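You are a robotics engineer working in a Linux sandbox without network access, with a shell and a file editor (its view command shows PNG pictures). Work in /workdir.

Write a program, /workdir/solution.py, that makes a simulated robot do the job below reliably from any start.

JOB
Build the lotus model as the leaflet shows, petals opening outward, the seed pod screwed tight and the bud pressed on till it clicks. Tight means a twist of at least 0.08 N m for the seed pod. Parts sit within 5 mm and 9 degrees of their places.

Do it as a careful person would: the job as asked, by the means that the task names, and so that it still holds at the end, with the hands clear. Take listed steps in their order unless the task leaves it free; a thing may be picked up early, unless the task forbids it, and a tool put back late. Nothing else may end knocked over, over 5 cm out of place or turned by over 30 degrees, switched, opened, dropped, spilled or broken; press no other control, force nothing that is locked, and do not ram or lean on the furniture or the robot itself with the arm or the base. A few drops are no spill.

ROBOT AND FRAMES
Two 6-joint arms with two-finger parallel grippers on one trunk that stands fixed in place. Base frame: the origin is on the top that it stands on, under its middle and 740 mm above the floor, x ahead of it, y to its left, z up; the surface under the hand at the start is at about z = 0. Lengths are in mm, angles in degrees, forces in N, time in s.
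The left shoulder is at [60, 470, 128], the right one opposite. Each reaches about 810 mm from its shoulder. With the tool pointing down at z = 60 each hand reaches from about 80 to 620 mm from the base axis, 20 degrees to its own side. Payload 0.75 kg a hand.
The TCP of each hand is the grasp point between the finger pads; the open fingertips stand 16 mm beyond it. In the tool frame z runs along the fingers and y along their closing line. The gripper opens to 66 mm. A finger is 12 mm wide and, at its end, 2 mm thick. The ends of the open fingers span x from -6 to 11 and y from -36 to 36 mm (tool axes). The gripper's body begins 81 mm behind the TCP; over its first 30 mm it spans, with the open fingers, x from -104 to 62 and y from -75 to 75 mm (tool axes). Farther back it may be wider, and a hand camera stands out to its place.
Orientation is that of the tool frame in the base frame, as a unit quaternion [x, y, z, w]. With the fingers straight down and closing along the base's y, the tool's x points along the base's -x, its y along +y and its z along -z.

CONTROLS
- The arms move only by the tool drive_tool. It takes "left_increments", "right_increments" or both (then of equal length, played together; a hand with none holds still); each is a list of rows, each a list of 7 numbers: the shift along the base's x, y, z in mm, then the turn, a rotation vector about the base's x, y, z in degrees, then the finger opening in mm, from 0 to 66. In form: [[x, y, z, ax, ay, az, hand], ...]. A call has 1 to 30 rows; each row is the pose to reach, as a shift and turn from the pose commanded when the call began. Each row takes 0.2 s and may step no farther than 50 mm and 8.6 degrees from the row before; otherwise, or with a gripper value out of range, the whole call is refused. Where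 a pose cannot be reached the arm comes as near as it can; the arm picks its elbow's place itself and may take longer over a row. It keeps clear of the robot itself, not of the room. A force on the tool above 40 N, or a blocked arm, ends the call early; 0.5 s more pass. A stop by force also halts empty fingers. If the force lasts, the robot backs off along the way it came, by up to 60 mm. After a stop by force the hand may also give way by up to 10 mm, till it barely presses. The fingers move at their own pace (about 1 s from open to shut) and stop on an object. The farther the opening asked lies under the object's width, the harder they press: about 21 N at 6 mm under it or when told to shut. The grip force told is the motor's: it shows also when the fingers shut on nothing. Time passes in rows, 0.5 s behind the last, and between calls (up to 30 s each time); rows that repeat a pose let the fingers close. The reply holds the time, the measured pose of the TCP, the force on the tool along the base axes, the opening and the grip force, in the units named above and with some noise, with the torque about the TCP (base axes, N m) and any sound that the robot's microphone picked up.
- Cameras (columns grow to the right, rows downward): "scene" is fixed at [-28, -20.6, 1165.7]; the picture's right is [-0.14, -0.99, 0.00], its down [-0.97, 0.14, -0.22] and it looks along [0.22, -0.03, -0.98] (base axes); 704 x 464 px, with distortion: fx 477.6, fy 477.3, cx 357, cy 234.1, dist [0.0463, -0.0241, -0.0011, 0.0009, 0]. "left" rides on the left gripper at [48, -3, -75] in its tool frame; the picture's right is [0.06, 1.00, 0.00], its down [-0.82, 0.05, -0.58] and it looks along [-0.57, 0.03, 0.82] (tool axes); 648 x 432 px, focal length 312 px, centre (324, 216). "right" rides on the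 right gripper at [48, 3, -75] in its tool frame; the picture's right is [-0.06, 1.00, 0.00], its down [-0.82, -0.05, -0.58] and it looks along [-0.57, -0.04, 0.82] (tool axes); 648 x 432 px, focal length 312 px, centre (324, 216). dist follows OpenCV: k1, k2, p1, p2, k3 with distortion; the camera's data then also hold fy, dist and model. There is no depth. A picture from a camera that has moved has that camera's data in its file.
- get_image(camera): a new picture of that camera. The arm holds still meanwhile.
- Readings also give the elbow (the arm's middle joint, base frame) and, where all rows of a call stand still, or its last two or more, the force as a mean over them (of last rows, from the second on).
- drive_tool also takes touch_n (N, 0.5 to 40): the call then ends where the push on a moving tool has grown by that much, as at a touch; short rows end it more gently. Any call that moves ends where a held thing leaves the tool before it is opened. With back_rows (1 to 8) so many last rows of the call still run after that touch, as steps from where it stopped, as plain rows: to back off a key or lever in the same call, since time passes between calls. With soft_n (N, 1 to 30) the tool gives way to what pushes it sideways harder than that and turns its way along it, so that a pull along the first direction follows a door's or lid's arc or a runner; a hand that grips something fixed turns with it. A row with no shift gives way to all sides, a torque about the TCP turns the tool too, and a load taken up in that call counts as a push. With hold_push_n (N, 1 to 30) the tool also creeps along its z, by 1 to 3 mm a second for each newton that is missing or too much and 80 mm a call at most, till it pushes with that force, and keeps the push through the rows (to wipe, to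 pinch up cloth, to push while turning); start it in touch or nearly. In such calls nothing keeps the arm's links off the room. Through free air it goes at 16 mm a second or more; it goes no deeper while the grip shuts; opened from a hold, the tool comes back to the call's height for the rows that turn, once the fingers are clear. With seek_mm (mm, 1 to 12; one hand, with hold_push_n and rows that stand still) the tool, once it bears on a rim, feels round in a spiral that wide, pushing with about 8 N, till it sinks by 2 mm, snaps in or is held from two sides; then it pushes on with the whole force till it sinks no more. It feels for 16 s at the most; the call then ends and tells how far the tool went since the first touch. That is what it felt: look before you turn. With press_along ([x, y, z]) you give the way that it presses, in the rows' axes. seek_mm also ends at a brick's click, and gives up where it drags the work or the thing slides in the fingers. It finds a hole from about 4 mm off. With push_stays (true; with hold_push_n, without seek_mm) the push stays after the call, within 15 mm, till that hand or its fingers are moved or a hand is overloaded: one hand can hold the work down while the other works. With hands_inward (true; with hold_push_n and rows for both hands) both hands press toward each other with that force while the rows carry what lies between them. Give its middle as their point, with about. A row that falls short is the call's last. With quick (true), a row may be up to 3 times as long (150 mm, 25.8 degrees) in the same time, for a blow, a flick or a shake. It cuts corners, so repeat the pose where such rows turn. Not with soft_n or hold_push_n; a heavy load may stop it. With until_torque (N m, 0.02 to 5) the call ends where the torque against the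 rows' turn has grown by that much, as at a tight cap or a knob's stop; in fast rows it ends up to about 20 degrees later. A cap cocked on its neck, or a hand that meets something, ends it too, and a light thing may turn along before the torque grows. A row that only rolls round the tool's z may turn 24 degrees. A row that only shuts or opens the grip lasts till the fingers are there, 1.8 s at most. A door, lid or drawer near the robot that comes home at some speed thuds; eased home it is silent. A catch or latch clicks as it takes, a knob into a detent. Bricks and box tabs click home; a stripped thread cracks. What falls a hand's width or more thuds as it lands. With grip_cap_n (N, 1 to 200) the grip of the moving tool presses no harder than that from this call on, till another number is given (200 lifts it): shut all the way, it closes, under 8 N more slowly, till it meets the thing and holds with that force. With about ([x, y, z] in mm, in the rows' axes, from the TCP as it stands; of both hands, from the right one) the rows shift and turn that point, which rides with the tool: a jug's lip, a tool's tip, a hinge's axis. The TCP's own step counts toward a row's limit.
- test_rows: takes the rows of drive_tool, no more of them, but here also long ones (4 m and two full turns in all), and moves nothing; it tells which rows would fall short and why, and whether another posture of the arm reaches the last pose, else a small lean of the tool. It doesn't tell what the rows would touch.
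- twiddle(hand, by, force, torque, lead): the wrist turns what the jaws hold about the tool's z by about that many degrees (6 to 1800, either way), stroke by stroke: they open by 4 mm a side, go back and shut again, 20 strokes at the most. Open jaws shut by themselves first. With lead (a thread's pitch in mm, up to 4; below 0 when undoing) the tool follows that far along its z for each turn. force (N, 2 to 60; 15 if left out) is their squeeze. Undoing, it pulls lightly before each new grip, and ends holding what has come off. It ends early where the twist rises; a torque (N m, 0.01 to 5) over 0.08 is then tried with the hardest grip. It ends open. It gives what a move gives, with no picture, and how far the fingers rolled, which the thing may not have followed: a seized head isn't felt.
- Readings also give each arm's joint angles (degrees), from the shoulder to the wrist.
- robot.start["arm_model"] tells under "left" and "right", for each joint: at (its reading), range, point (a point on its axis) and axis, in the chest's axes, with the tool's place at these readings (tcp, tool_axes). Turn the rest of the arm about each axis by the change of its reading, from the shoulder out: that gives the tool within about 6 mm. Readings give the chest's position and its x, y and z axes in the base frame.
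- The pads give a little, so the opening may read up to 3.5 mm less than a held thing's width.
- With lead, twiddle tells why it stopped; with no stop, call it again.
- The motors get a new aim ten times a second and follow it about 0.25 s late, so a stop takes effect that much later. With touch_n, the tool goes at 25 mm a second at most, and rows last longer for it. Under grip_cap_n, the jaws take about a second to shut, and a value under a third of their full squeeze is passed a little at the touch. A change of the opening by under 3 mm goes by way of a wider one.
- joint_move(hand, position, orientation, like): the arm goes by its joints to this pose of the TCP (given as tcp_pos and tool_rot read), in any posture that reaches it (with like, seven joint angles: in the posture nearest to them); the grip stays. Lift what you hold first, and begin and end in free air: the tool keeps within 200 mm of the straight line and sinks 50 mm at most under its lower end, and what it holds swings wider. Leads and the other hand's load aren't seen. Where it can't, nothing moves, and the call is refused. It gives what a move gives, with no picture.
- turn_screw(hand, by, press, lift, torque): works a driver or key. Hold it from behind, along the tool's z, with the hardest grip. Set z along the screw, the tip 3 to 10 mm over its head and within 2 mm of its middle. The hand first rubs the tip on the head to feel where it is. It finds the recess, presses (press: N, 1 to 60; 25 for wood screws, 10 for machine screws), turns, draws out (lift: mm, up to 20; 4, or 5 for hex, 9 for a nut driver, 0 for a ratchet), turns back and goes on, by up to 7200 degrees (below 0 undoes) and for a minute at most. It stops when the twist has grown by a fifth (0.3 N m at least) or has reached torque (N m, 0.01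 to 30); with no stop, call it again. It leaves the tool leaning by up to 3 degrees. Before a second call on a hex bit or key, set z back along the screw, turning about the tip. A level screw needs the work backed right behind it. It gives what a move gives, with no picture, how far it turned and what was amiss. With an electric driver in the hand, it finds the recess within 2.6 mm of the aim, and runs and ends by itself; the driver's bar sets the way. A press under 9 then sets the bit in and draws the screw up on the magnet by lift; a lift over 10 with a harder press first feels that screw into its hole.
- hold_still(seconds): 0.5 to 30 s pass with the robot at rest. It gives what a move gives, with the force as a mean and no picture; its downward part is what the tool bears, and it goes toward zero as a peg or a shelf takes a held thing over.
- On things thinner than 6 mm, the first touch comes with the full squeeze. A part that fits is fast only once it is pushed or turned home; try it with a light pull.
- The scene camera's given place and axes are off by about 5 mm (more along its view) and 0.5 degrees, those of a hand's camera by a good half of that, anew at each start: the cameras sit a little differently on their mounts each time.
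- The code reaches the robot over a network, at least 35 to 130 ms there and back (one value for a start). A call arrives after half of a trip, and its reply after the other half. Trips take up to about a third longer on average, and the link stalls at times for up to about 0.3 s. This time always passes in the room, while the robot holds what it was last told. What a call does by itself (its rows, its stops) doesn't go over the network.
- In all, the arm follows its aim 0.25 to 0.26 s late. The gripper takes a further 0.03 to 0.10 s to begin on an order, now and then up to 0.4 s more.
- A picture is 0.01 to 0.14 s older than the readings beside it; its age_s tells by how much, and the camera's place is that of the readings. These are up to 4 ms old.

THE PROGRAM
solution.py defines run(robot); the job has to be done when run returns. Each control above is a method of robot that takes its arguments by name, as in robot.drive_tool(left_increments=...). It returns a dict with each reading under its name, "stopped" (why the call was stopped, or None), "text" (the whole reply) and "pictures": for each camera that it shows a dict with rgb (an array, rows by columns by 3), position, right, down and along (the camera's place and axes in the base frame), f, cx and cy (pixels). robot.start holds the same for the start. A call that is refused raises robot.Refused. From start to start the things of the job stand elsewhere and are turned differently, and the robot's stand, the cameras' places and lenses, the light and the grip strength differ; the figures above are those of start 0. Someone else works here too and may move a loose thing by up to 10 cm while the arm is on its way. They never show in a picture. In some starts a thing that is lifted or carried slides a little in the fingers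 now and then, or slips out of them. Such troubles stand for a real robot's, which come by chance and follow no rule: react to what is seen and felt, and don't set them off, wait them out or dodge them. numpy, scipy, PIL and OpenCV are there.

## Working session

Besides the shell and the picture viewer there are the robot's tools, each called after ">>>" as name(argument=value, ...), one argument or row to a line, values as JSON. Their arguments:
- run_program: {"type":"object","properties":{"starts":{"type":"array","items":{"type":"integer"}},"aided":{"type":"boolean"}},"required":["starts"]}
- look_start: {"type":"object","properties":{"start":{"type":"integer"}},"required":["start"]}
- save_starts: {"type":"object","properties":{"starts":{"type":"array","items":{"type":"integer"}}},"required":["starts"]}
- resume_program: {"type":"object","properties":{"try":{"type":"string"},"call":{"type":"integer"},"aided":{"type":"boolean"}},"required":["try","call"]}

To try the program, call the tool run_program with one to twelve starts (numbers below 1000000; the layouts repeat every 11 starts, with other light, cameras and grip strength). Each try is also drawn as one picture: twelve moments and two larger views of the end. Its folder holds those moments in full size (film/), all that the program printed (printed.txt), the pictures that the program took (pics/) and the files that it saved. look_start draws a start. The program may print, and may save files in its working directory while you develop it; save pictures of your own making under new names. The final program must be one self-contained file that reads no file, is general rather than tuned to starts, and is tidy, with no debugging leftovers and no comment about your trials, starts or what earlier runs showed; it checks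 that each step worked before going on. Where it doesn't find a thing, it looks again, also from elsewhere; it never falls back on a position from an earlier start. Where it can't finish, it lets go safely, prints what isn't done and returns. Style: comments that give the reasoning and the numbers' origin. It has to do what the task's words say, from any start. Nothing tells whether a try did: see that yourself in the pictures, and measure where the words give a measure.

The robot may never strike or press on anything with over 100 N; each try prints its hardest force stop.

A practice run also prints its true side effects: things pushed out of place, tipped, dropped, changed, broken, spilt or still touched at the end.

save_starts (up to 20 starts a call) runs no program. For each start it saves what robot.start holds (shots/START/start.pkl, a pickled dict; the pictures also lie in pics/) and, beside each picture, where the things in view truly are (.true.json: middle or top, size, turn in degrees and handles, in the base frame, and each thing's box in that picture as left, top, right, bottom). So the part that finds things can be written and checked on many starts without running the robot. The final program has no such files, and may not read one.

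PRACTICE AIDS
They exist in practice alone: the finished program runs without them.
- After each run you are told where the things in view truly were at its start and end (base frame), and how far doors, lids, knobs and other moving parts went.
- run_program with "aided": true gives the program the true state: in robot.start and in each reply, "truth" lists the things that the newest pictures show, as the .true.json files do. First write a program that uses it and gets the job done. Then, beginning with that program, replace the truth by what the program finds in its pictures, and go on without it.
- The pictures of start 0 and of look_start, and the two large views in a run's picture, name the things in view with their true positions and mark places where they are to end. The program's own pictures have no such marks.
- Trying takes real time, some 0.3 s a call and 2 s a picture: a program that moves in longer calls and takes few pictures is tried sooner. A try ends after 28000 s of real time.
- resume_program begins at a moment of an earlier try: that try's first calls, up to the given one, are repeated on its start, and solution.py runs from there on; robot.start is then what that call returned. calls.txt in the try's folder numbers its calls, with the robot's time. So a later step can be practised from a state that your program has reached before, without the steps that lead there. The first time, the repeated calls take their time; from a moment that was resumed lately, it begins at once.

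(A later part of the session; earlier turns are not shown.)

```bash
cd /workdir; wc -l src/*; cat build.py
```

```text
   25 src/00_head.py
   84 src/10_geometry.py
  283 src/20_arm.py
  211 src/30_calib.py
  113 src/40_shape.py
  102 src/45_parts.py
  213 src/50_seeing.py
  179 src/55_finding.py
  202 src/60_room.py
   91 src/70_grasps.py
  149 src/75_plan.py
  115 src/80_job.py
 1767 total
import sys, glob, re
src=''.join(open(f).read() for f in sorted(glob.glob('/workdir/src/*.py')))
arg=sys.argv[1] if len(sys.argv)>1 else None
if arg=='final':
    src=re.sub(r'(?m)^\s*(DEBUG\w*|CHECKPOINT)\(.*\n','',src)
    open('/workdir/solution.py','w').write(src.rstrip()+'\n')
else:
    dev=src+open('/workdir/dev.py').read()
    open('/workdir/exp/S.py','w').write(dev)
    if arg: open('/workdir/solution.py','w').write(dev+open(arg).read())
```

```bash
cd /workdir; cat src/00_head.py src/10_geometry.py src/20_arm.py
```

```text
"""Builds the lotus model with two soft arms.

Lengths are in mm and angles in degrees.  A pose is a 4x4 matrix in the base frame.
"""
import functools
import itertools
import math

import cv2
import numpy as np
from scipy import ndimage, sparse
from scipy.sparse.csgraph import dijkstra
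from scipy.spatial import cKDTree
from scipy.spatial.distance import cdist
from scipy.spatial.transform import Rotation

cv2.setNumThreads(1)
RAD = math.pi / 180
HANDS = ("left", "right")
X, Y, Z = np.eye(3)


class Failed(Exception):
    """A step did not work; the caller looks again or gives the step up."""


# ---------------------------------------------------------------- geometry

def pose(at=(0, 0, 0), rot=None):
    out = np.eye(4)
    out[:3, 3] = at
    if rot is not None:
        out[:3, :3] = rot
    return out


def spin(vector):
    """Rotation matrix of a rotation vector in degrees."""
    return cv2.Rodrigues(np.asarray(vector, float) * RAD)[0]


def turn_of(rot):
    """Rotation vector, in degrees, of a rotation matrix."""
    return Rotation.from_matrix(rot).as_rotvec(degrees=True)


def turned(axis, angle):
    return pose(rot=spin(np.asarray(axis) * angle))


def inverse(frame):
    return pose(-frame[:3, :3].T @ frame[:3, 3], frame[:3, :3].T)


def apply(frame, points):
    return np.asarray(points) @ frame[:3, :3].T + frame[:3, 3]


def shifted(frame, by):
    return pose(frame[:3, 3] + by, frame[:3, :3])


def nudged(frame, twist):
    """The frame shifted by twist[:3] and turned about its own origin by twist[3:] (base axes)."""
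    return pose(frame[:3, 3] + twist[:3], spin(twist[3:]) @ frame[:3, :3])


def turned_about(frame, point, twist):
    """The frame shifted by twist[:3] and turned about the point by twist[3:]."""
    return nudged(pose(point), twist) @ shifted(frame, -np.asarray(point))


def twist_between(start, end):
    return np.r_[end[:3, 3] - start[:3, 3], turn_of(end[:3, :3] @ start[:3, :3].T)]


def norm(vector):
    return float(np.linalg.norm(vector))


def unit(vector):
    return vector / np.maximum(np.linalg.norm(vector, axis=-1, keepdims=True), 1e-9)


def wrap(angle, period=360.0):
    return (angle + period / 2) % period - period / 2


def ramp(value, start, end):
    return np.clip((value - start) / (end - start), 0, 1)


def heading(vector):
    return math.degrees(math.atan2(vector[1], vector[0]))


def angle_between(a, b):
    return math.degrees(math.acos(np.clip(unit(a) @ unit(b), -1, 1)))


def flat(angle):
    """Level unit vector with this heading."""
    return np.array([math.cos(angle * RAD), math.sin(angle * RAD), 0.0])


def hand_pose(at, yaw, pitch=0.0, roll=0.0):
    """Tool pose whose camera looks along the heading yaw; pitch 0 has the fingers straight down."""
    return pose(at, spin(Z * yaw) @ spin(Y * (180 - pitch)) @ spin(Z * roll))


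# ---------------------------------------------------------------- the arms

# Link sizes, as robot.start["arm_model"] gives them: the upper arm is cranked forward.
CRANK, UPPER, FOREARM, HAND = 59.55, 300.0, 300.0, 199.75
# Joints are counted right-handed here; the left arm reads three of them mirrored.
READ_SIGNS = {"left": np.array([-1, 1, 1, -1, 1, -1]), "right": np.ones(6)}
READ_SLOTS = [0, 1, 3, 4, 5, 6]
# The arm model's ranges less a margin for sag and offsets.  The elbow is kept from full stretch, where
# the arm sways for long, and the wrist from straight, where its two rolls spin round.
LOWEST = np.array([-170, -98, 24, -165, 15, -165])
HIGHEST = np.array([170, 66, 172, 165, 120, 165])
# Half the width of each joint's friction band, and the scatter of a small move, in degrees.
FRICTION = np.array([0.12, 0.6, 0.3, 0.13, 0.23, 0.13])
SCATTER = np.array([0.09, 0.16, 0.12, 0.09, 0.11, 0.11])
ROW_MM, ROW_DEG = 42.0, 7.6       # a row may step 50 mm and 8.6 degrees; friction adds to it


def about_axis(index, angles):
    c, s = np.cos(angles * RAD), np.sin(angles * RAD)
    i, j = (index + 1) % 3, (index + 2) % 3
    out = np.zeros(np.shape(angles) + (3, 3))
    out[..., index, index] = 1
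    out[..., i, i] = out[..., j, j] = c
    out[..., j, i], out[..., i, j] = s, -s
    return out


def chain(shoulder, joints):
    """Tool poses, joint axes and points on those axes, for joint angles of shape (..., 6)."""
    joints = np.asarray(joints, float)
    rot = np.eye(3)
    at = np.broadcast_to(shoulder, joints.shape[:-1] + (3,))
    links = ((2, (0, 0, 0)), (1, (CRANK, 0, UPPER)), (1, (0, 0, FOREARM)),
             (2, (0, 0, 0)), (1, (0, 0, 0)), (2, (0, 0, HAND)))
    axes, points = [], []
    for k, (axis, link) in enumerate(links):
        rot = rot @ about_axis(axis, joints[..., k])
        axes.append(rot[..., axis])
        points.append(at)
        at = at + rot @ np.array(link, float)
    tool = np.zeros(joints.shape[:-1] + (4, 4))
    tool[..., :3, :3], tool[..., :3, 3], tool[..., 3, 3] = rot, at, 1
    return tool, np.stack(axes, -2), np.stack(points, -2)


def unchain(shoulder, tools):
    """Joint angles for tool poses of shape (..., 4, 4), elbow up and wrist bent forward; NaN out of reach."""
    x, y, z = np.moveaxis(tools[..., :3, 3] - HAND * tools[..., :3, 2] - shoulder, -1, 0)
    upper, crank = math.hypot(CRANK, UPPER), math.atan2(CRANK, UPPER)
    bend = (x * x + y * y + z * z - upper ** 2 - FOREARM ** 2) / (2 * upper * FOREARM)
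    bend = np.arccos(np.where(abs(bend) < 1, bend, np.nan))
    lean = np.arctan2(np.hypot(x, y), z) - np.arctan2(FOREARM * np.sin(bend), upper + FOREARM * np.cos(bend))
    swing = np.arctan2(y, x)
    rest = np.swapaxes(about_axis(2, swing / RAD) @ about_axis(1, (lean + bend) / RAD), -1, -2) @ tools[..., :3, :3]
    return np.stack([swing, lean - crank, bend + crank, np.arctan2(rest[..., 1, 2], rest[..., 0, 2]),
                     np.arccos(np.clip(rest[..., 2, 2], -1, 1)), np.arctan2(rest[..., 2, 1], -rest[..., 2, 0])], -1) / RAD


def within_range(joints, give=0.0):
    return np.all((joints > LOWEST - give) & (joints < HIGHEST + give), axis=-1)


def strain(joints):
    """A cost for postures near a joint's limit, infinite beyond it."""
    near = ramp(np.minimum(joints - LOWEST, HIGHEST - joints), np.array([20, 20, 26, 25, 21, 25]), 0)
    return np.where(within_range(joints), (near ** 2) @ [2, 2, 3, 2, 3, 2] + ramp(abs(joints[..., 3]), 80, 170), np.inf)


class Arm:
    """One arm: where it truly is, and how to get it to a place in spite of friction.

    The readings are off by a fixed angle in each joint and a slight tilt of the arm's foot.
    Calibration fills in `offsets`, `foot` and `mount`; all poses in and out are then true ones.
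    """

    def __init__(self, link, name):
        self.link, self.name = link, name
        self.side = 1 if name == "left" else -1
        start = link.robot.start
        self.shoulder = np.add(start["arm_model"][name]["point"][1], start["chest position"]).round()
        self.offsets = np.zeros(6)
        self.foot = np.eye(4)
        self.mount = np.eye(4)             # correction to the camera's given place, in the tool frame
        self.white = None                  # the table's colour to its camera
        self.gap = min(66.0, start[name + "_opening"])
        self.read(start)
        self.aim = self.joints - self.sag(self.joints)

    def read(self, reply):
        """The TCP's place is read finer than the joint angles, so the joints are fitted to it."""
        self.reply = reply
        coarse = np.array(reply[self.name + "_joint angles"])[READ_SLOTS] * READ_SIGNS[self.name]
        tool, axes, points = chain(self.shoulder, coarse)
        told = pose(reply[self.name + "_tcp_pos"], Rotation.from_quat(reply[self.name + "_tool_rot"]).as_matrix())
        weight = np.r_[[1 / 0.12] * 3, [1 / 0.06] * 3]
        jacobian = np.c_[np.cross(axes, tool[:3, 3] - points) * RAD, axes].T * weight[:, None]
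        self.joints = coarse + np.linalg.solve(jacobian.T @ jacobian + np.eye(6) / 0.04 ** 2,
                                               jacobian.T @ (weight * twist_between(tool, told)))
        self.opening = reply[self.name + "_opening"]
        self.force = np.array(reply[self.name + "_contact_force"])

    @property
    def tool(self):
        return self.tool_at(self.joints)

    def place(self, view=None):
        """The tool's pose, now or when the picture was taken."""
        return view.tools[self] if view else self.tool

    def tool_at(self, joints):
        return self.foot @ chain(self.shoulder, joints + self.offsets)[0]

    def joints_for(self, tools):
        return unchain(self.shoulder, inverse(self.foot) @ tools) - self.offsets

    def reach(self, joints):
        """How far out the arm's weight hangs: 1 with the wrist 300 mm from the shoulder's axis."""
        lean, bend = joints[1] * RAD, (joints[1] + joints[2]) * RAD
        return (1.5 * (CRANK * math.cos(lean) + UPPER * math.sin(lean)) + FOREARM * math.sin(bend)) / 330

    def sag(self, joints):
        """Only the shoulder's sag changes enough with posture to matter."""
        return np.array([0, 0.7 * self.reach(joints), 0, 0, 0, 0])

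    def friction(self, joints):
        return FRICTION + [0, 0.24 * abs(self.reach(joints)), 0, 0, 0, 0]

    def pull(self):
        """How far each motor's aim lies beyond its joint."""
        return self.aim + self.sag(self.joints) - self.joints

    def forget_aim(self):
        """After a stop or a call that moves by itself, the aim is about where the arm is."""
        self.aim = self.joints - self.sag(self.joints)

    def aims_along(self, path, gain=6.0):
        """Aims that lead each joint by its friction band in the direction in which it has to move."""
        band = self.friction(self.joints)
        pull, before, aims = np.clip(self.pull(), -band, band), self.joints, []
        for joints in path:
            band = self.friction(joints)
            pull = np.clip(pull + gain * (joints - before), -band, band)
            aims.append(joints + pull - self.sag(joints))
            before = joints
        return aims

    def rows(self, aims):
        """drive_tool rows for these aims, with more rows put in where a step is too long."""
        fine, before = [], self.aim
        for aim in aims:
            step = twist_between(*chain(self.shoulder, [before, aim])[0])
            count = max(1, math.ceil(max(norm(step[:3]) / 48, norm(step[3:]) / 8.3)))
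            fine += [before + (aim - before) * k / count for k in range(1, count + 1)]
            before = aim
        return fine

    def paced(self, path, speed=1.0, start=None):
        """Resamples a path of joint angles into rows that speed up and slow down gently."""
        path = np.vstack([self.joints if start is None else start, *path])
        dense = np.vstack([np.linspace(a, b, 2 + int(np.abs(b - a).max() / 2))[1:] for a, b in zip(path, path[1:])])
        dense = np.vstack([path[:1], dense])
        tools = chain(self.shoulder, dense)[0]
        turns = Rotation.from_matrix(tools[1:, :3, :3] @ tools[:-1, :3, :3].transpose(0, 2, 1)).magnitude() / RAD
        steps = np.max([np.linalg.norm(np.diff(tools[:, :3, 3], axis=0), axis=1) / ROW_MM, turns / ROW_DEG,
                        np.abs(np.diff(dense, axis=0)).max(1) / 10], axis=0) / speed
        along = np.r_[0, np.cumsum(steps + 1e-9)]
        count = math.ceil(along[-1] + 1.5)
        pace = np.minimum(np.minimum(np.arange(count) + 1, count - np.arange(count)) * 0.45 - 0.2, 1)
        while pace.sum() < along[-1]:
            pace = np.insert(pace, len(pace) // 2, 1)
        stops = np.cumsum(pace) / pace.sum() * along[-1]
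        return list(np.stack([np.interp(stops, along, dense[:, k]) for k in range(6)], 1))

    def line(self, start, end):
        """Joint angles along a straight move of the TCP from the joints `start`; None if out of range."""
        first = self.tool_at(start)
        twist = twist_between(first, end)
        count = 1 + int(max(norm(twist[:3]) / 7, norm(twist[3:]) / 6))
        path = self.joints_for(np.array([nudged(first, twist * k / count) for k in range(1, count + 1)]))
        smooth = abs(np.diff(np.vstack([start, path]), axis=0)).max() < 35
        return list(path) if smooth and within_range(path, give=4).all() else None

    def follow(self, path, speed=1.0, rest=0, **options):
        aims = self.aims_along(self.paced(path, speed))
        return self.link.drive({self: aims + aims[-1:] * rest}, **options)

    def slide_to(self, tool, speed=0.3, **options):
        path = self.line(self.joints, tool)
        if path is None:
            raise Failed("the %s arm can't reach that far" % self.name)
        return self.follow(path, speed, **options)

    def miss(self, goal, point, slack):
        """How far `point` (tool frame) is from its goal, in units of the slack: sideways, up (mm) and turn."""
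        weight = 1 / np.repeat(slack, (2, 1, 3))
        return weight * twist_between(self.tool @ pose(point), goal @ pose(point)), weight

    def trim(self, goal, point, slack, **options):
        """One small move toward a pose.

        Every joint that moves lands a little off, so only the set of joints that promises the
        smallest error is moved, which mostly leaves the stiff-running shoulder alone.
        """
        error, weight = self.miss(goal, point, slack)
        _, axes, points = chain(self.shoulder, self.joints + self.offsets)
        jacobian = np.c_[np.cross(axes, apply(self.tool, point) - points) * RAD, axes].T * weight[:, None]
        noise = ((jacobian * SCATTER) ** 2).sum(0)
        best, least = None, np.inf
        for chosen in np.array(list(itertools.product((False, True), repeat=6)))[1:]:
            part = jacobian[:, chosen]
            step = np.linalg.solve(part.T @ part + 0.05 * np.eye(chosen.sum()), part.T @ error)
            cost = norm(error - part @ step) ** 2 + 0.7 * noise[chosen].sum()
            if cost < least:
                best, least = np.zeros(6), cost
                best[chosen] = step
        if not within_range(self.joints + best, give=5):
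            raise Failed("the %s arm is at the end of its range" % self.name)
        aim = self.aims_along([self.joints + best], gain=12.0)[0]
        return self.link.drive({self: [(self.aim + aim) / 2, aim]}, **options)

    def settle(self, goal, point, slack, tries):
        """Trims the pose till `point` is within the slack; tells how many slacks are left."""
        for attempt in range(tries + 1):
            error = self.miss(goal, point, slack)[0]
            left = max(norm(error[:2]), abs(error[2]), norm(error[3:]))
            if left < 1 or attempt == tries:
                return left
            self.trim(goal, point, slack)

    def relax(self):
        """Takes the aim back to where the arm is, so that it presses on nothing."""
        self.link.drive({self: [self.joints - self.sag(self.joints)]}, free=False)

    def grip(self, gap, **options):
        """Moves only the fingers; such a row lasts till they are there."""
        self.gap = float(np.clip(gap, 0, 66))
        return self.link.drive({self: [self.aim] * 2}, free=False, **options)


class Link:
    """The calls to the robot; keeps both arms' readings and aims up to date."""

    def __init__(self, robot):
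        self.robot = robot
        self.arms = [Arm(self, name) for name in HANDS]

    def call(self, control, **arguments):
        reply = getattr(self.robot, control)(**arguments)
        for arm in self.arms:
            arm.read(reply)
        return reply

    def drive(self, moves, free=True, may_stop=False, **options):
        """Plays aims, given per arm.  `free`: nothing is touched, so no joint lags beyond its friction."""
        moves = {arm: arm.rows(aims) for arm, aims in moves.items()}
        count = max(len(aims) for aims in moves.values())
        per_call = math.ceil(count / math.ceil(count / 21))     # 21 rows turn less than half a turn
        for first in range(0, count, per_call):
            arguments = {}
            for arm, aims in moves.items():
                aims = (aims + aims[-1:] * count)[first:min(first + per_call, count)]
                tools = chain(arm.shoulder, [arm.aim] + aims)[0]
                arguments[arm.name + "_increments"] = [[*twist_between(tools[0], tool).tolist(), arm.gap]
                                                       for tool in tools[1:]]
                arm.aim = aims[-1]
            reply = self.call("drive_tool", **arguments, **options)
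            cut = reply["stopped"] or any("out of reach" in key for key in reply)
            for arm in moves:
                if cut or "hold_push_n" in options:
                    arm.forget_aim()
                elif free:
                    band = arm.friction(arm.joints)
                    arm.aim = arm.aim + np.clip(arm.pull(), -band, band) - arm.pull()
            if cut and not may_stop:
                raise Failed("a move was cut short (%s)" % (reply["stopped"] or "out of reach"))
            if cut:
                break
        return reply

    def look(self, arm):
        return View(arm, self.robot.get_image(camera=arm.name)["pictures"][arm.name])
```

```bash
cd /workdir; cat src/30_calib.py src/40_shape.py src/45_parts.py
```

```text
# ---------------------------------------------------------------- pictures and calibration

class View:
    """A hand camera's picture.  Its true pose follows the arm's calibration."""

    def __init__(self, arm, picture):
        self.arm, self.joints = arm, arm.joints.copy()
        self.hands = {each: (each.joints.copy(), each.opening) for each in arm.link.arms}
        self.white = None
        self.rgb = np.ascontiguousarray(picture["rgb"], np.uint8)
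        axes = np.array([picture["right"], picture["down"], picture["along"]], float).T
        self.told = pose(picture["position"], Rotation.from_matrix(axes).as_matrix())
        self.f = picture["f"]
        self.centre = np.array([picture["cx"], picture["cy"]]) - 0.5      # pixel centres lie on whole numbers
        self.locate()

    def locate(self):
        self.tools = {arm: arm.tool_at(joints) for arm, (joints, _) in self.hands.items()}
        self.tool = self.tools[self.arm]
        in_tool = inverse(chain(self.arm.shoulder, self.joints)[0]) @ self.told
        mount = self.arm.mount
        self.camera = self.tool @ pose(in_tool[:3, 3] + mount[:3, 3], mount[:3, :3] @ in_tool[:3, :3])
        self.eye = self.camera[:3, 3]

    def project(self, points):
        local = (np.asarray(points) - self.camera[:3, 3]) @ self.camera[:3, :3]
        depth = np.maximum(local[..., 2:], 1e-3)
        return self.f * local[..., :2] / depth + self.centre

    def rays(self, pixels):
        pixels = np.asarray(pixels, float)
        local = np.concatenate([(pixels - self.centre) / self.f, np.ones(pixels.shape[:-1] + (1,))], -1)
        return unit(local @ self.camera[:3, :3].T)

    def frames(self, points, border=3):
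        """Which of the points fall inside the picture."""
        pixels = self.project(points)
        return np.all((pixels > border) & (pixels < np.array(self.rgb.shape[1::-1]) - 1 - border), axis=-1)

    def sample(self, pixels):
        pixels = np.asarray(pixels, np.float32)
        return cv2.remap(self.rgb, pixels[..., 0], pixels[..., 1], cv2.INTER_LINEAR, borderMode=cv2.BORDER_REPLICATE)


def feature_tracks(views):
    """SIFT features followed through the views, as (view index, track index, pixel) arrays."""
    sift = cv2.SIFT_create(800, contrastThreshold=0.025, enable_precise_upscale=True)
    found = []
    for view in views:
        same = np.array([other.rgb.max(2) for other in views if other.arm is view.arm])
        fingers = cv2.dilate((np.percentile(same, 75, axis=0) < 85).astype(np.uint8), np.ones((11, 11), np.uint8))
        keys, codes = sift.detectAndCompute(cv2.cvtColor(view.rgb, cv2.COLOR_RGB2GRAY), 1 - fingers)
        codes = np.zeros((0, 128), np.float32) if codes is None else np.sqrt(codes / codes.sum(1, keepdims=True))
        found.append((np.array([key.pt for key in keys]).reshape(-1, 2), codes))
    parent = {}

    def root(node):
        while parent.setdefault(node, node) != node:
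            parent[node] = parent[parent[node]]
            node = parent[node]
        return node

    for i, j in itertools.combinations(range(len(views)), 2):
        (pixels_i, codes_i), (pixels_j, codes_j) = found[i], found[j]
        if min(len(codes_i), len(codes_j)) < 20:
            continue
        distance = 2 - 2 * codes_i @ codes_j.T
        rows, nearest = np.arange(len(codes_i)), distance.argmin(1)
        best = distance[rows, nearest]
        mutual = distance.argmin(0)[nearest] == rows
        distance[rows, nearest] = 9
        a = rows[mutual & (best < 0.55 * distance.min(1))]
        b = nearest[a]
        # The readings are good to some degrees, which rules out gross mismatches.
        ray_a, ray_b = views[i].rays(pixels_i[a]), views[j].rays(pixels_j[b])
        line = views[j].camera[:3, 3] - views[i].camera[:3, 3]
        plausible = np.abs(unit(np.cross(ray_a, ray_b)) @ line) < 55
        a, b = a[plausible], b[plausible]
        if len(a) < 16:
            continue
        _, inliers = cv2.findFundamentalMat(pixels_i[a], pixels_j[b], cv2.FM_RANSAC, 1.0, 0.99, 300)
        if inliers is not None and inliers.sum() >= 12:
            for m, n in zip(a[inliers.ravel() > 0], b[inliers.ravel() > 0]):
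                parent[root((i, m))] = root((j, n))
    groups = {}
    for node in list(parent):
        groups.setdefault(root(node), []).append(node)
    tracks = []
    for nodes in groups.values():
        seen = [i for i, _ in nodes]
        nodes = [(i, m) for i, m in nodes if seen.count(i) == 1]
        if len(nodes) >= 3:
            tracks.append(nodes)
    if len(tracks) < 80:
        raise Failed("too few features to calibrate on")
    return (np.array([i for nodes in tracks for i, _ in nodes]),
            np.array([k for k, nodes in enumerate(tracks) for _ in nodes]),
            np.array([found[i][0][m] for nodes in tracks for i, m in nodes]))


def crossing(eyes, rays, track, weight):
    """The point nearest to each track's rays, and how well they fix it."""
    across = (np.eye(3) - rays[:, :, None] * rays[:, None, :]) * weight[:, None, None]
    normal, target = np.zeros((track.max() + 1, 3, 3)), np.zeros((track.max() + 1, 3))
    np.add.at(normal, track, across)
    np.add.at(target, track, np.einsum("nij,nj->ni", across, eyes))
    return np.linalg.solve(normal + 1e-9 * np.eye(3), target[..., None])[..., 0], np.linalg.eigvalsh(normal)[:, 0]


# Expected size of an arm's errors: six joint offsets, the foot's shift and tilt, the camera's shift and turn.
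ARM_SPREAD = np.r_[0.8, 0.8, 0.8, 2, 2, 3, [0.5] * 3, 0.4, 0.4, [2.5] * 3, [0.3] * 3]
VIEW_SPREAD = np.r_[[0.18] * 3, [0.03] * 3]      # what is left over in a single view


def arm_effects(view):
    """How the camera's pose (shift, turn) changes with each of the arm's errors."""
    arm, eye = view.arm, view.camera[:3, 3]
    _, axes, points = chain(arm.shoulder, view.joints + arm.offsets)
    tool_axes, none = view.tool[:3, :3].T, np.zeros((3, 3))
    tilt = np.eye(3)[:2]
    return np.vstack([np.c_[np.cross(axes, eye - points) * RAD, axes], np.c_[np.eye(3), none],
                      np.c_[np.cross(tilt, eye - arm.shoulder) * RAD, tilt],
                      np.c_[tool_axes, none], np.c_[none, tool_axes]]).T


def calibrate(arms, views):
    """Bundle adjustment in which the cameras' poses hang on the arms' errors.  Returns the 3D features."""
    which, track, pixels = feature_tracks(views)
    count, size = len(views), len(ARM_SPREAD)
    errors, leftover = np.zeros(2 * size), np.zeros((count, 6))
    f, centre = views[0].f, views[0].centre
    for tolerance in (25, 12, 6, 3, 2, 1.2, 0.8, 0.6, 0.5, 0.5):
        cameras = np.array([nudged(view.camera, rest) for view, rest in zip(views, leftover)])
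        eyes, axes = cameras[which, :3, 3], cameras[which, :3, :3]
        rays = unit(np.einsum("nij,nj->ni", axes, np.c_[(pixels - centre) / f, np.ones(len(pixels))]))
        good = np.ones(len(track), bool)
        for _ in range(2):
            points, firmness = crossing(eyes, rays, track, good + 1e-3)
            offset = points[track] - eyes
            local = np.einsum("nij,ni->nj", axes, offset)
            depth = np.maximum(local[:, 2:], 1)
            miss = f * local[:, :2] / depth + centre - pixels
            good = (firmness[track] > 0.03) & (depth[:, 0] > 60) & (np.linalg.norm(miss, axis=1) < 5 * tolerance)
        good &= np.bincount(track, good)[track] >= 3
        weight = good / 0.35 / np.sqrt(1 + (miss ** 2).sum(1) / tolerance ** 2) / max(1, tolerance / 2)
        lens = np.zeros((len(miss), 2, 3))
        lens[:, 0, 0] = lens[:, 1, 1] = f / depth[:, 0]
        lens[:, :, 2] = -f * local[:, :2] / depth ** 2
        by_point = np.einsum("nab,ncb->nac", lens, axes) * weight[:, None, None]
        by_camera = np.concatenate([-by_point, np.cross(by_point, offset[:, None]) * RAD], 2)
        rows, shape = np.arange(len(miss) + 1), 2 * len(miss)
        cam = sparse.bsr_matrix((by_camera, which, rows), shape=(shape, 6 * count)).tocsr()
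        pnt = sparse.bsr_matrix((by_point, track, rows), shape=(shape, 3 * len(points))).tocsr()
        blocks = np.tile(1e-6 * np.eye(3), (len(points), 1, 1))
        np.add.at(blocks, track, by_point.transpose(0, 2, 1) @ by_point)
        loose = sparse.bsr_matrix((np.linalg.inv(blocks), np.arange(len(points)), np.arange(len(points) + 1)))
        residual, mixed = (miss * weight[:, None]).ravel(), cam.T @ pnt
        normal = (cam.T @ cam - mixed @ loose @ mixed.T).toarray()          # the features are solved out
        slope = cam.T @ residual - mixed @ (loose @ (pnt.T @ residual))
        effects = np.zeros((count, 6, 2 * size))
        for k, view in enumerate(views):
            first = arms.index(view.arm) * size
            effects[k, :, first:first + size] = arm_effects(view)
        effects = np.c_[effects.reshape(6 * count, -1), np.eye(6 * count)]
        prior = 1 / np.r_[ARM_SPREAD, ARM_SPREAD, np.tile(VIEW_SPREAD, count)] ** 2
        step = -np.linalg.solve(effects.T @ normal @ effects + np.diag(prior),
                                effects.T @ slope + prior * np.r_[errors, leftover.ravel()])
        errors += step[:2 * size]
        leftover += step[2 * size:].reshape(-1, 6)
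        for arm, own in zip(arms, errors.reshape(2, -1)):
            arm.offsets = own[:6].copy()
            arm.foot = pose(arm.shoulder + own[6:9], spin([*own[9:11], 0])) @ pose(-arm.shoulder)
            arm.mount = pose(own[11:14], spin(own[14:]))
        for view in views:
            view.locate()
    if np.median(np.linalg.norm(miss[good], axis=1)) > 0.6 or good.sum() < 300:
        raise Failed("the calibration does not fit the pictures")
    DEBUG('calib', errors=errors.reshape(2, -1), leftover=leftover.std(0), n=int(good.sum()), px=float(np.median(np.linalg.norm(miss[good], axis=1))), per=np.bincount(which, good).astype(int))
    return points[(np.bincount(track, good) >= 3) & (firmness > 0.1)]


# The survey, for the left arm and mirrored for the right: TCP, yaw, pitch, roll.  The views cover the
# table twice over and turn every wrist joint well, with the leaflet's print in most of them.
SURVEY = [((340, 470, 290), 0, -16, 0), ((430, 450, 270), 40, 12, 0), ((410, 420, 300), -30, 15, 15),
          ((470, 340, 270), -115, 5, 0), ((300, 330, 250), -55, 22, -20), ((270, 230, 250), 65, -5, 0),
          ((140, 230, 290), -5, -12, 0), ((260, 250, 300), -12, -4, 0), ((380, 200, 290), -12, 8, 0),
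          ((360, 130, 240), -80, -3, 0), ((300, 60, 240), 30, 10, 0), ((240, 20, 240), 0, -3, 0),
          ((210, 150, 250), -90, 0, 0), ((250, 130, 230), -15, 40, 25), ((340, 130, 230), -30, 25, -25)]
HOME = ((300, 460, 300), 0, 0, 0)


def mirrored(arm, at, yaw, pitch, roll):
    return hand_pose(np.multiply(at, [1, arm.side, 1]), yaw * arm.side, pitch, roll * arm.side)


def survey(link):
    """Each arm in turn photographs its half of the table, while the other waits at its side."""
    moves = {}
    for arm in link.arms:
        home = arm.joints_for(mirrored(arm, *HOME))
        drawn_in = np.r_[arm.joints[0], home[1:5], arm.joints[5]]       # up and back before it swings
        moves[arm] = arm.aims_along(arm.paced([drawn_in, home]))
    link.drive(moves)
    views = []
    for arm in link.arms:
        for place in SURVEY:
            arm.follow([arm.joints_for(mirrored(arm, *place))], rest=2)
            views.append(link.look(arm))
        arm.follow([arm.joints_for(mirrored(arm, *HOME))])
    return views


# ---------------------------------------------------------------- shapes and their outlines

def lathe(profile, sides=32, at=(0, 0), squash=1.0):
    """Rings of a turned piece, from its (radius, height) profile, bottom first."""
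    radius, height = np.array(profile, float).T
    around = np.arange(sides) * 2 * math.pi / sides
    return np.stack([at[0] + np.outer(radius, np.cos(around)), at[1] + squash * np.outer(radius, np.sin(around)),
                     np.outer(height, np.ones(sides))], -1)


def prism(levels):
    """Rings of a piece whose cuts are rectangles, given as (z, x from, x to, y from, y to), bottom first."""
    rings = np.array([[(x1, y0, z), (x1, y1, z), (x0, y1, z), (x0, y0, z)] for z, x0, x1, y0, y1 in levels], float)
    return capped(rings)


def capped(rings):
    return np.concatenate([rings[:1] * 0 + rings[0].mean(0), rings, rings[-1:] * 0 + rings[-1].mean(0)])


class Shape:
    """A part's surface as stacks of rings, with the outlines of its holes as marks."""

    def __init__(self, pieces, marks=(), back=None):
        self.pieces, self.marks = pieces, [np.asarray(mark, float) for mark in marks]
        corners, ends, sides, first = [], [], [], 0
        for rings in pieces:
            after = np.roll(rings, -1, 1)
            corners.append(np.stack([rings[:-1], after[:-1], after[1:], rings[1:]], 2).reshape(-1, 4, 3))
            face = first + np.arange(len(corners[-1])).reshape(len(rings) - 1, -1)
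            first += face.size
            ends += [np.stack([rings[1:-1], after[1:-1]], 2), np.stack([rings[:-1], rings[1:]], 2)]
            sides += [np.stack([face[:-1], face[1:]], 2), np.stack([np.roll(face, 1, 1), face], 2)]
        self.corners = np.concatenate(corners)
        self.middles = self.corners.mean(1)
        self.normals = unit(np.cross(self.corners[:, 2] - self.corners[:, 0], self.corners[:, 3] - self.corners[:, 1]))
        self.ends = np.concatenate([part.reshape(-1, 2, 3) for part in ends])
        self.sides = np.concatenate([part.reshape(-1, 2) for part in sides])
        self.bisectors = unit(self.normals[self.sides].sum(1))
        self.sharp = np.einsum("ni,ni->n", *self.normals[self.sides.T]) < 0.5
        # On a thin part the edges of the back face hardly show beside the rim, so they are left out.
        area = np.linalg.norm(np.cross(*(self.corners[:, 2:] - self.corners[:, :2]).transpose(1, 0, 2)), axis=1)
        self.sides = np.take_along_axis(self.sides, np.argsort(area[self.sides], 1), 1)
        self.faint = self.sharp & (self.normals[self.sides[:, 1]] @ (np.zeros(3) if back is None else back) > 0.3)
        self.centre = (self.corners.min((0, 1)) + self.corners.max((0, 1))) / 2
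        self.half = self.corners.max((0, 1)) - self.centre
        self.radius = np.linalg.norm(self.corners - self.centre, axis=2).max()

    def facing(self, eye):
        return np.einsum("ni,ni->n", self.normals, eye - self.middles) > 0

    def hides(self, eye, points):
        """Which of the points lie behind this shape, seen from the eye (all in the shape's frame)."""
        quads = self.corners[self.facing(eye)] - eye
        rays, hidden = (points - eye).astype(np.float32), np.zeros(len(points), bool)
        for a, b, c in ((quads[:, 0], quads[:, 1], quads[:, 2]), (quads[:, 0], quads[:, 2], quads[:, 3])):
            walls = np.stack([np.cross(b, a), np.cross(c, b), np.cross(a, c)]).astype(np.float32)
            volume = np.einsum("ni,ni->n", walls[0], c)
            share = rays @ walls.transpose(0, 2, 1)
            hidden |= ((share.min(0) >= 0) & (share.sum(0) > volume) & (volume > 1e-3)).any(1)
        return hidden

    def outline(self, eye, spacing):
        """Points on the lines that show from the eye, each with the direction that leads off the part.

        Their kind is 0 for the contour, 1 for a sharp edge within it and 2 for the rim of a hole.
        """
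        front = self.facing(eye)[self.sides]
        chosen = ((front[:, 0] != front[:, 1]) | (self.sharp & front[:, 0])) & ~(self.faint & front[:, 0])
        ends, outward, kind = [self.ends[chosen]], [self.bisectors[chosen]], [front[chosen].all(1).astype(int)]
        for mark in self.marks:
            if unit(eye - mark[0])[2] > 0.25:
                ends.append(np.stack([mark, np.roll(mark, -1, 0)], 1))
                outward.append(mark.mean(0) - ends[-1].mean(1))
                kind.append(np.full(len(mark), 2))
        ends, outward, kind = np.concatenate(ends), np.concatenate(outward), np.concatenate(kind)
        across = np.cross(ends[:, 1] - ends[:, 0], unit(ends.mean(1) - eye))
        length = np.linalg.norm(across, axis=1)
        along = np.cumsum(length)
        stops = np.arange(spacing / 2, along[-1], spacing)
        edge = np.searchsorted(along, stops)
        share = ((along[edge] - stops) / length[edge])[:, None]
        points = ends[edge, 0] * share + ends[edge, 1] * (1 - share)
        across = unit(across[edge])
        across *= np.sign(np.einsum("ni,ni->n", across, outward[edge]))[:, None]
        shown = ~self.hides(eye, points + 0.35 * across + 1.5 * unit(eye - points))
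        return points[shown], across[shown], kind[edge][shown]

    def probes(self):
        """Some thirty points spread over the surface."""
        points = self.skin(self.radius / 6)[0]
        return points[::max(1, len(points) // 30)]

    def tree(self):
        return cKDTree(self.skin(max(2.0, self.radius / 45))[0])

    @functools.lru_cache(None)
    def skin(self, spacing):
        """Points all over the surface, about that far apart, and their normals."""
        points, normals = [], []
        for quad, normal in zip(self.corners, self.normals):
            a, b = (np.linspace(0, 1, 2 + int(max(norm(quad[i] - quad[j]), norm(quad[k] - quad[m])) * 2 / spacing))
                    for i, j, k, m in ((0, 1, 2, 3), (0, 3, 1, 2)))
            a, b = a[:, None, None], b[None, :, None]
            points.append(((quad[0] * (1 - a) + quad[1] * a) * (1 - b) + (quad[3] * (1 - a) + quad[2] * a) * b).reshape(-1, 3))
            normals.append(np.tile(normal, (len(points[-1]), 1)))
        points, normals = np.concatenate(points), np.concatenate(normals)
        kept = np.unique(np.round(points / spacing), axis=0, return_index=True)[1]
        return points[kept], normals[kept]


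# ---------------------------------------------------------------- the parts
# All sizes are measured on the parts in close pictures.  A part's origin is the middle of its foot,
# and its z points up when it sits in the model.

def circle(at, radius, sides, z):
    return lathe([(radius, z)], sides, at)[0]


def block(x, y, deep, wide, bottom, top):
    return prism([(z, x - deep / 2, x + deep / 2, y - wide / 2, y + wide / 2) for z in (bottom, top)])


def slot_frame(radius, angle):
    return turned(Z, angle) @ pose((radius, 0, HUB_TOP))


BASE_TOP = 26.0
HOLES = {"stem": (-30.0, 12.0), "leaf": (33.8, -45.8), "stalk": (79.0, 24.0)}
HUB_TOP, POST_TOP, STUD_TOP, STALK_SHOULDER, STALK_TOP = 93.6, 107.7, 115.6, 135.0, 143.0
SLOTS = {"large": [slot_frame(27.53, 30 + 60 * k) for k in range(6)],
         "small": [slot_frame(17.82, 60 * k) for k in range(6)]}
SLOT_MOUTH = np.array([(2.72, -5.22, 0), (2.72, 5.22, 0), (-2.72, 5.22, 0), (-2.72, -5.22, 0)])


class Blade:
    """A petal: a cupped blade on a flat tab.  The blade leans toward +x, its hollow side facing -x."""
    STATIONS = np.array([0, .1, .2, .3, .4, .5, .6, .7, .8, .88, .95, 1])
    THICK, TAB_THICK, TAB_WIDE = 2.4, 3.4, 8.85

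    def __init__(self, tab, knee, length, lean, cup, half_widths):
        self.tab, self.cup, self.half_widths = tab, cup, half_widths
        self.share = np.linspace(0, 1, 101)
        self.lean = np.polyval(lean, self.share - 0.5) * RAD
        steps = np.stack([np.sin(self.lean), 0 * self.lean, np.cos(self.lean)], 1) * length / 100
        self.spine = [knee[0], 0, knee[1]] + np.cumsum(steps, 0) - steps

    def cut(self, share, across):
        """Points of the hollow face at this share of the length (across: -1 to 1), and its normal there."""
        k = int(round(share * 100))
        normal = np.array([-math.cos(self.lean[k]), 0, math.sin(self.lean[k])])
        y = np.asarray(across, float) * np.interp(share, self.STATIONS, self.half_widths)
        return self.spine[k] + np.outer(y, Y) + np.outer(np.polyval(self.cup, share - 0.5) * y ** 2, normal), normal

    def shape(self):
        cuts = [self.cut(share, np.linspace(-1, 1, 7)) for share in self.STATIONS]
        rings = np.array([np.vstack([face - normal * self.THICK, face[::-1]]) for face, normal in cuts])
        tab = [(z, -self.TAB_THICK / 2, self.TAB_THICK / 2, -self.TAB_WIDE / 2, self.TAB_WIDE / 2) for z in (0, self.tab)]
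        return Shape([prism(tab), capped(rings)], back=X)


BLADES = {"large": Blade(15.7, (-1.26, 15.3), 78.2, (-11.7, -33.8, 54.5), (0.0021, 0.0142),
                         (4.8, 10.35, 15.5, 20.1, 23.5, 25.25, 24.95, 22.35, 17.6, 12.2, 6.2, 0.3)),
          "small": Blade(16.2, (-0.96, 15.5), 65.3, (-9.9, -30.1, 25.9), (0.0013, 0.0145),
                         (5.3, 8.35, 11.3, 13.9, 15.8, 16.65, 16.3, 14.55, 11.45, 7.95, 4.1, 0.3))}

SHAPES = {
    "base": Shape([lathe([(0, 0), (100, 0), (100, 23.6), (97.6, BASE_TOP), (0, BASE_TOP)], 64, squash=0.76)],
                  [circle(HOLES["stem"], 9.76, 6, BASE_TOP), circle(HOLES["leaf"], 5.5, 16, BASE_TOP),
                   circle(HOLES["stalk"], 6.7, 16, BASE_TOP)]),
    "leaf": Shape([lathe([(0, 0), (3.9, 0), (3.9, 43), (44.4, 49.2), (44.4, 50.9), (8.66, 46.5), (8.66, 58.1),
                          (7.5, 61.6), (4.3, 65.1), (0, 66.2)], 40)], back=-Z),
    "stem": Shape([lathe([(0, 0), (7.9, 0), (7.9, 21.8), (0, 21.8)], 6),
                   lathe([(6.2, 21.8), (6.2, 79.6), (29.3, 79.6), (32.9, 83.2), (32.9, 92.7), (31.9, HUB_TOP), (7.9, HUB_TOP),
                          (7.9, 106.7), (6.9, POST_TOP), (2.75, POST_TOP), (2.75, 114.8), (1.9, STUD_TOP), (0, STUD_TOP)], 40)],
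                  [apply(slot, SLOT_MOUTH) for slots in SLOTS.values() for slot in slots]),
    "ring": Shape([lathe([(8.4, 0), (12.2, 0), (12.2, 12.3), (17.8, 23.7), (15.8, 23.7), (11.7, 14.3), (8.4, 14.3), (8.4, 0)], 24)]),
    "pod": Shape([lathe([(0, 0), (9.65, 0), (9.65, 8), (15.85, 20.8), (15.85, 30.6), (14.75, 31.7), (0, 31.7)], 24)]),
    "stalk": Shape([lathe([(0, 0), (4.9, 0), (4.9, STALK_SHOULDER), (2.95, STALK_SHOULDER), (2.95, 142), (1.95, STALK_TOP),
                           (0, STALK_TOP)], 16)]),
    "bud": Shape([lathe([(0, 0), (8.45, 0), (8.45, 9.1), (14, 15.1), (16.6, 25.5), (16.5, 32), (14.6, 38.1), (12.5, 44.1),
                         (8.7, 50.1), (5.1, 55.1), (0, 60.4)], 24)]),
    "large": BLADES["large"].shape(), "small": BLADES["small"].shape(),
    # The trays carry two slotted rails and blocks with a hole; the leaflet leans back by 30 degrees.
    "left tray": Shape([block(0, 0, 220, 300, 0, 8), block(-85, 41.5, 24, 188, 8, 24), block(15, 41.5, 24, 188, 8, 24),
                        block(60.5, -112, 32, 32, 8, 30)]),
    "right tray": Shape([block(0, 0, 220, 300, 0, 8), block(-70, -55, 24, 156, 8, 24), block(15, -55, 24, 156, 8, 24),
                         block(62, 98, 32, 32, 8, 30), block(88, -20, 32, 32, 8, 30)]),
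    "leaflet": Shape([prism([(0, 0, 190, -210, 210), (267, 154, 157, -210, 210)])]),
    # The robot's own fixed parts: an arm's foot, and the pole of the scene camera.
    "foot": Shape([lathe([(0, 0), (112, 0), (112, 22), (74, 22), (74, 75), (52, 78), (52, 135), (0, 135)], 16)]),
    "pole": Shape([lathe([(0, 0), (58, 0), (58, 25), (32, 45), (32, 700), (0, 700)], 12)])}


NAMES = {"base": "base", "leaf": "leaf", "stem": "flower stem", "ring": "stamen ring", "pod": "seed pod", "large": "large petal",
         "small": "small petal", "stalk": "bud stalk", "bud": "bud"}
FINGERTIPS = np.array([3.0, 0, 12])        # the middle of the patch that holds, in the tool frame


def finger_cut(z):
    """A finger's cut at this height in the tool frame: x from, x to, how far its pad falls back, its thickness."""
    back = 16 - z
    return -2 - 0.32 * back, 8.2 + 0.28 * back, 0.09 * back, np.interp(back, (0, 24, 46, 68, 82), (1.7, 10, 17.5, 21, 24))


@functools.lru_cache(None)
def fingers(opening):
    """The two fingers in the tool frame: they taper to 10 x 1.7 mm, and their pads toe in by 5 degrees."""
    cuts = [(z, *finger_cut(z)) for z in (-66, -52, -30, -8, 16)]
    rings = prism([(z, low, high, opening / 2 + pad, opening / 2 + pad + thick) for z, low, high, pad, thick in cuts])
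    return Shape([rings, (rings * [1, -1, 1])[:, ::-1]])
```

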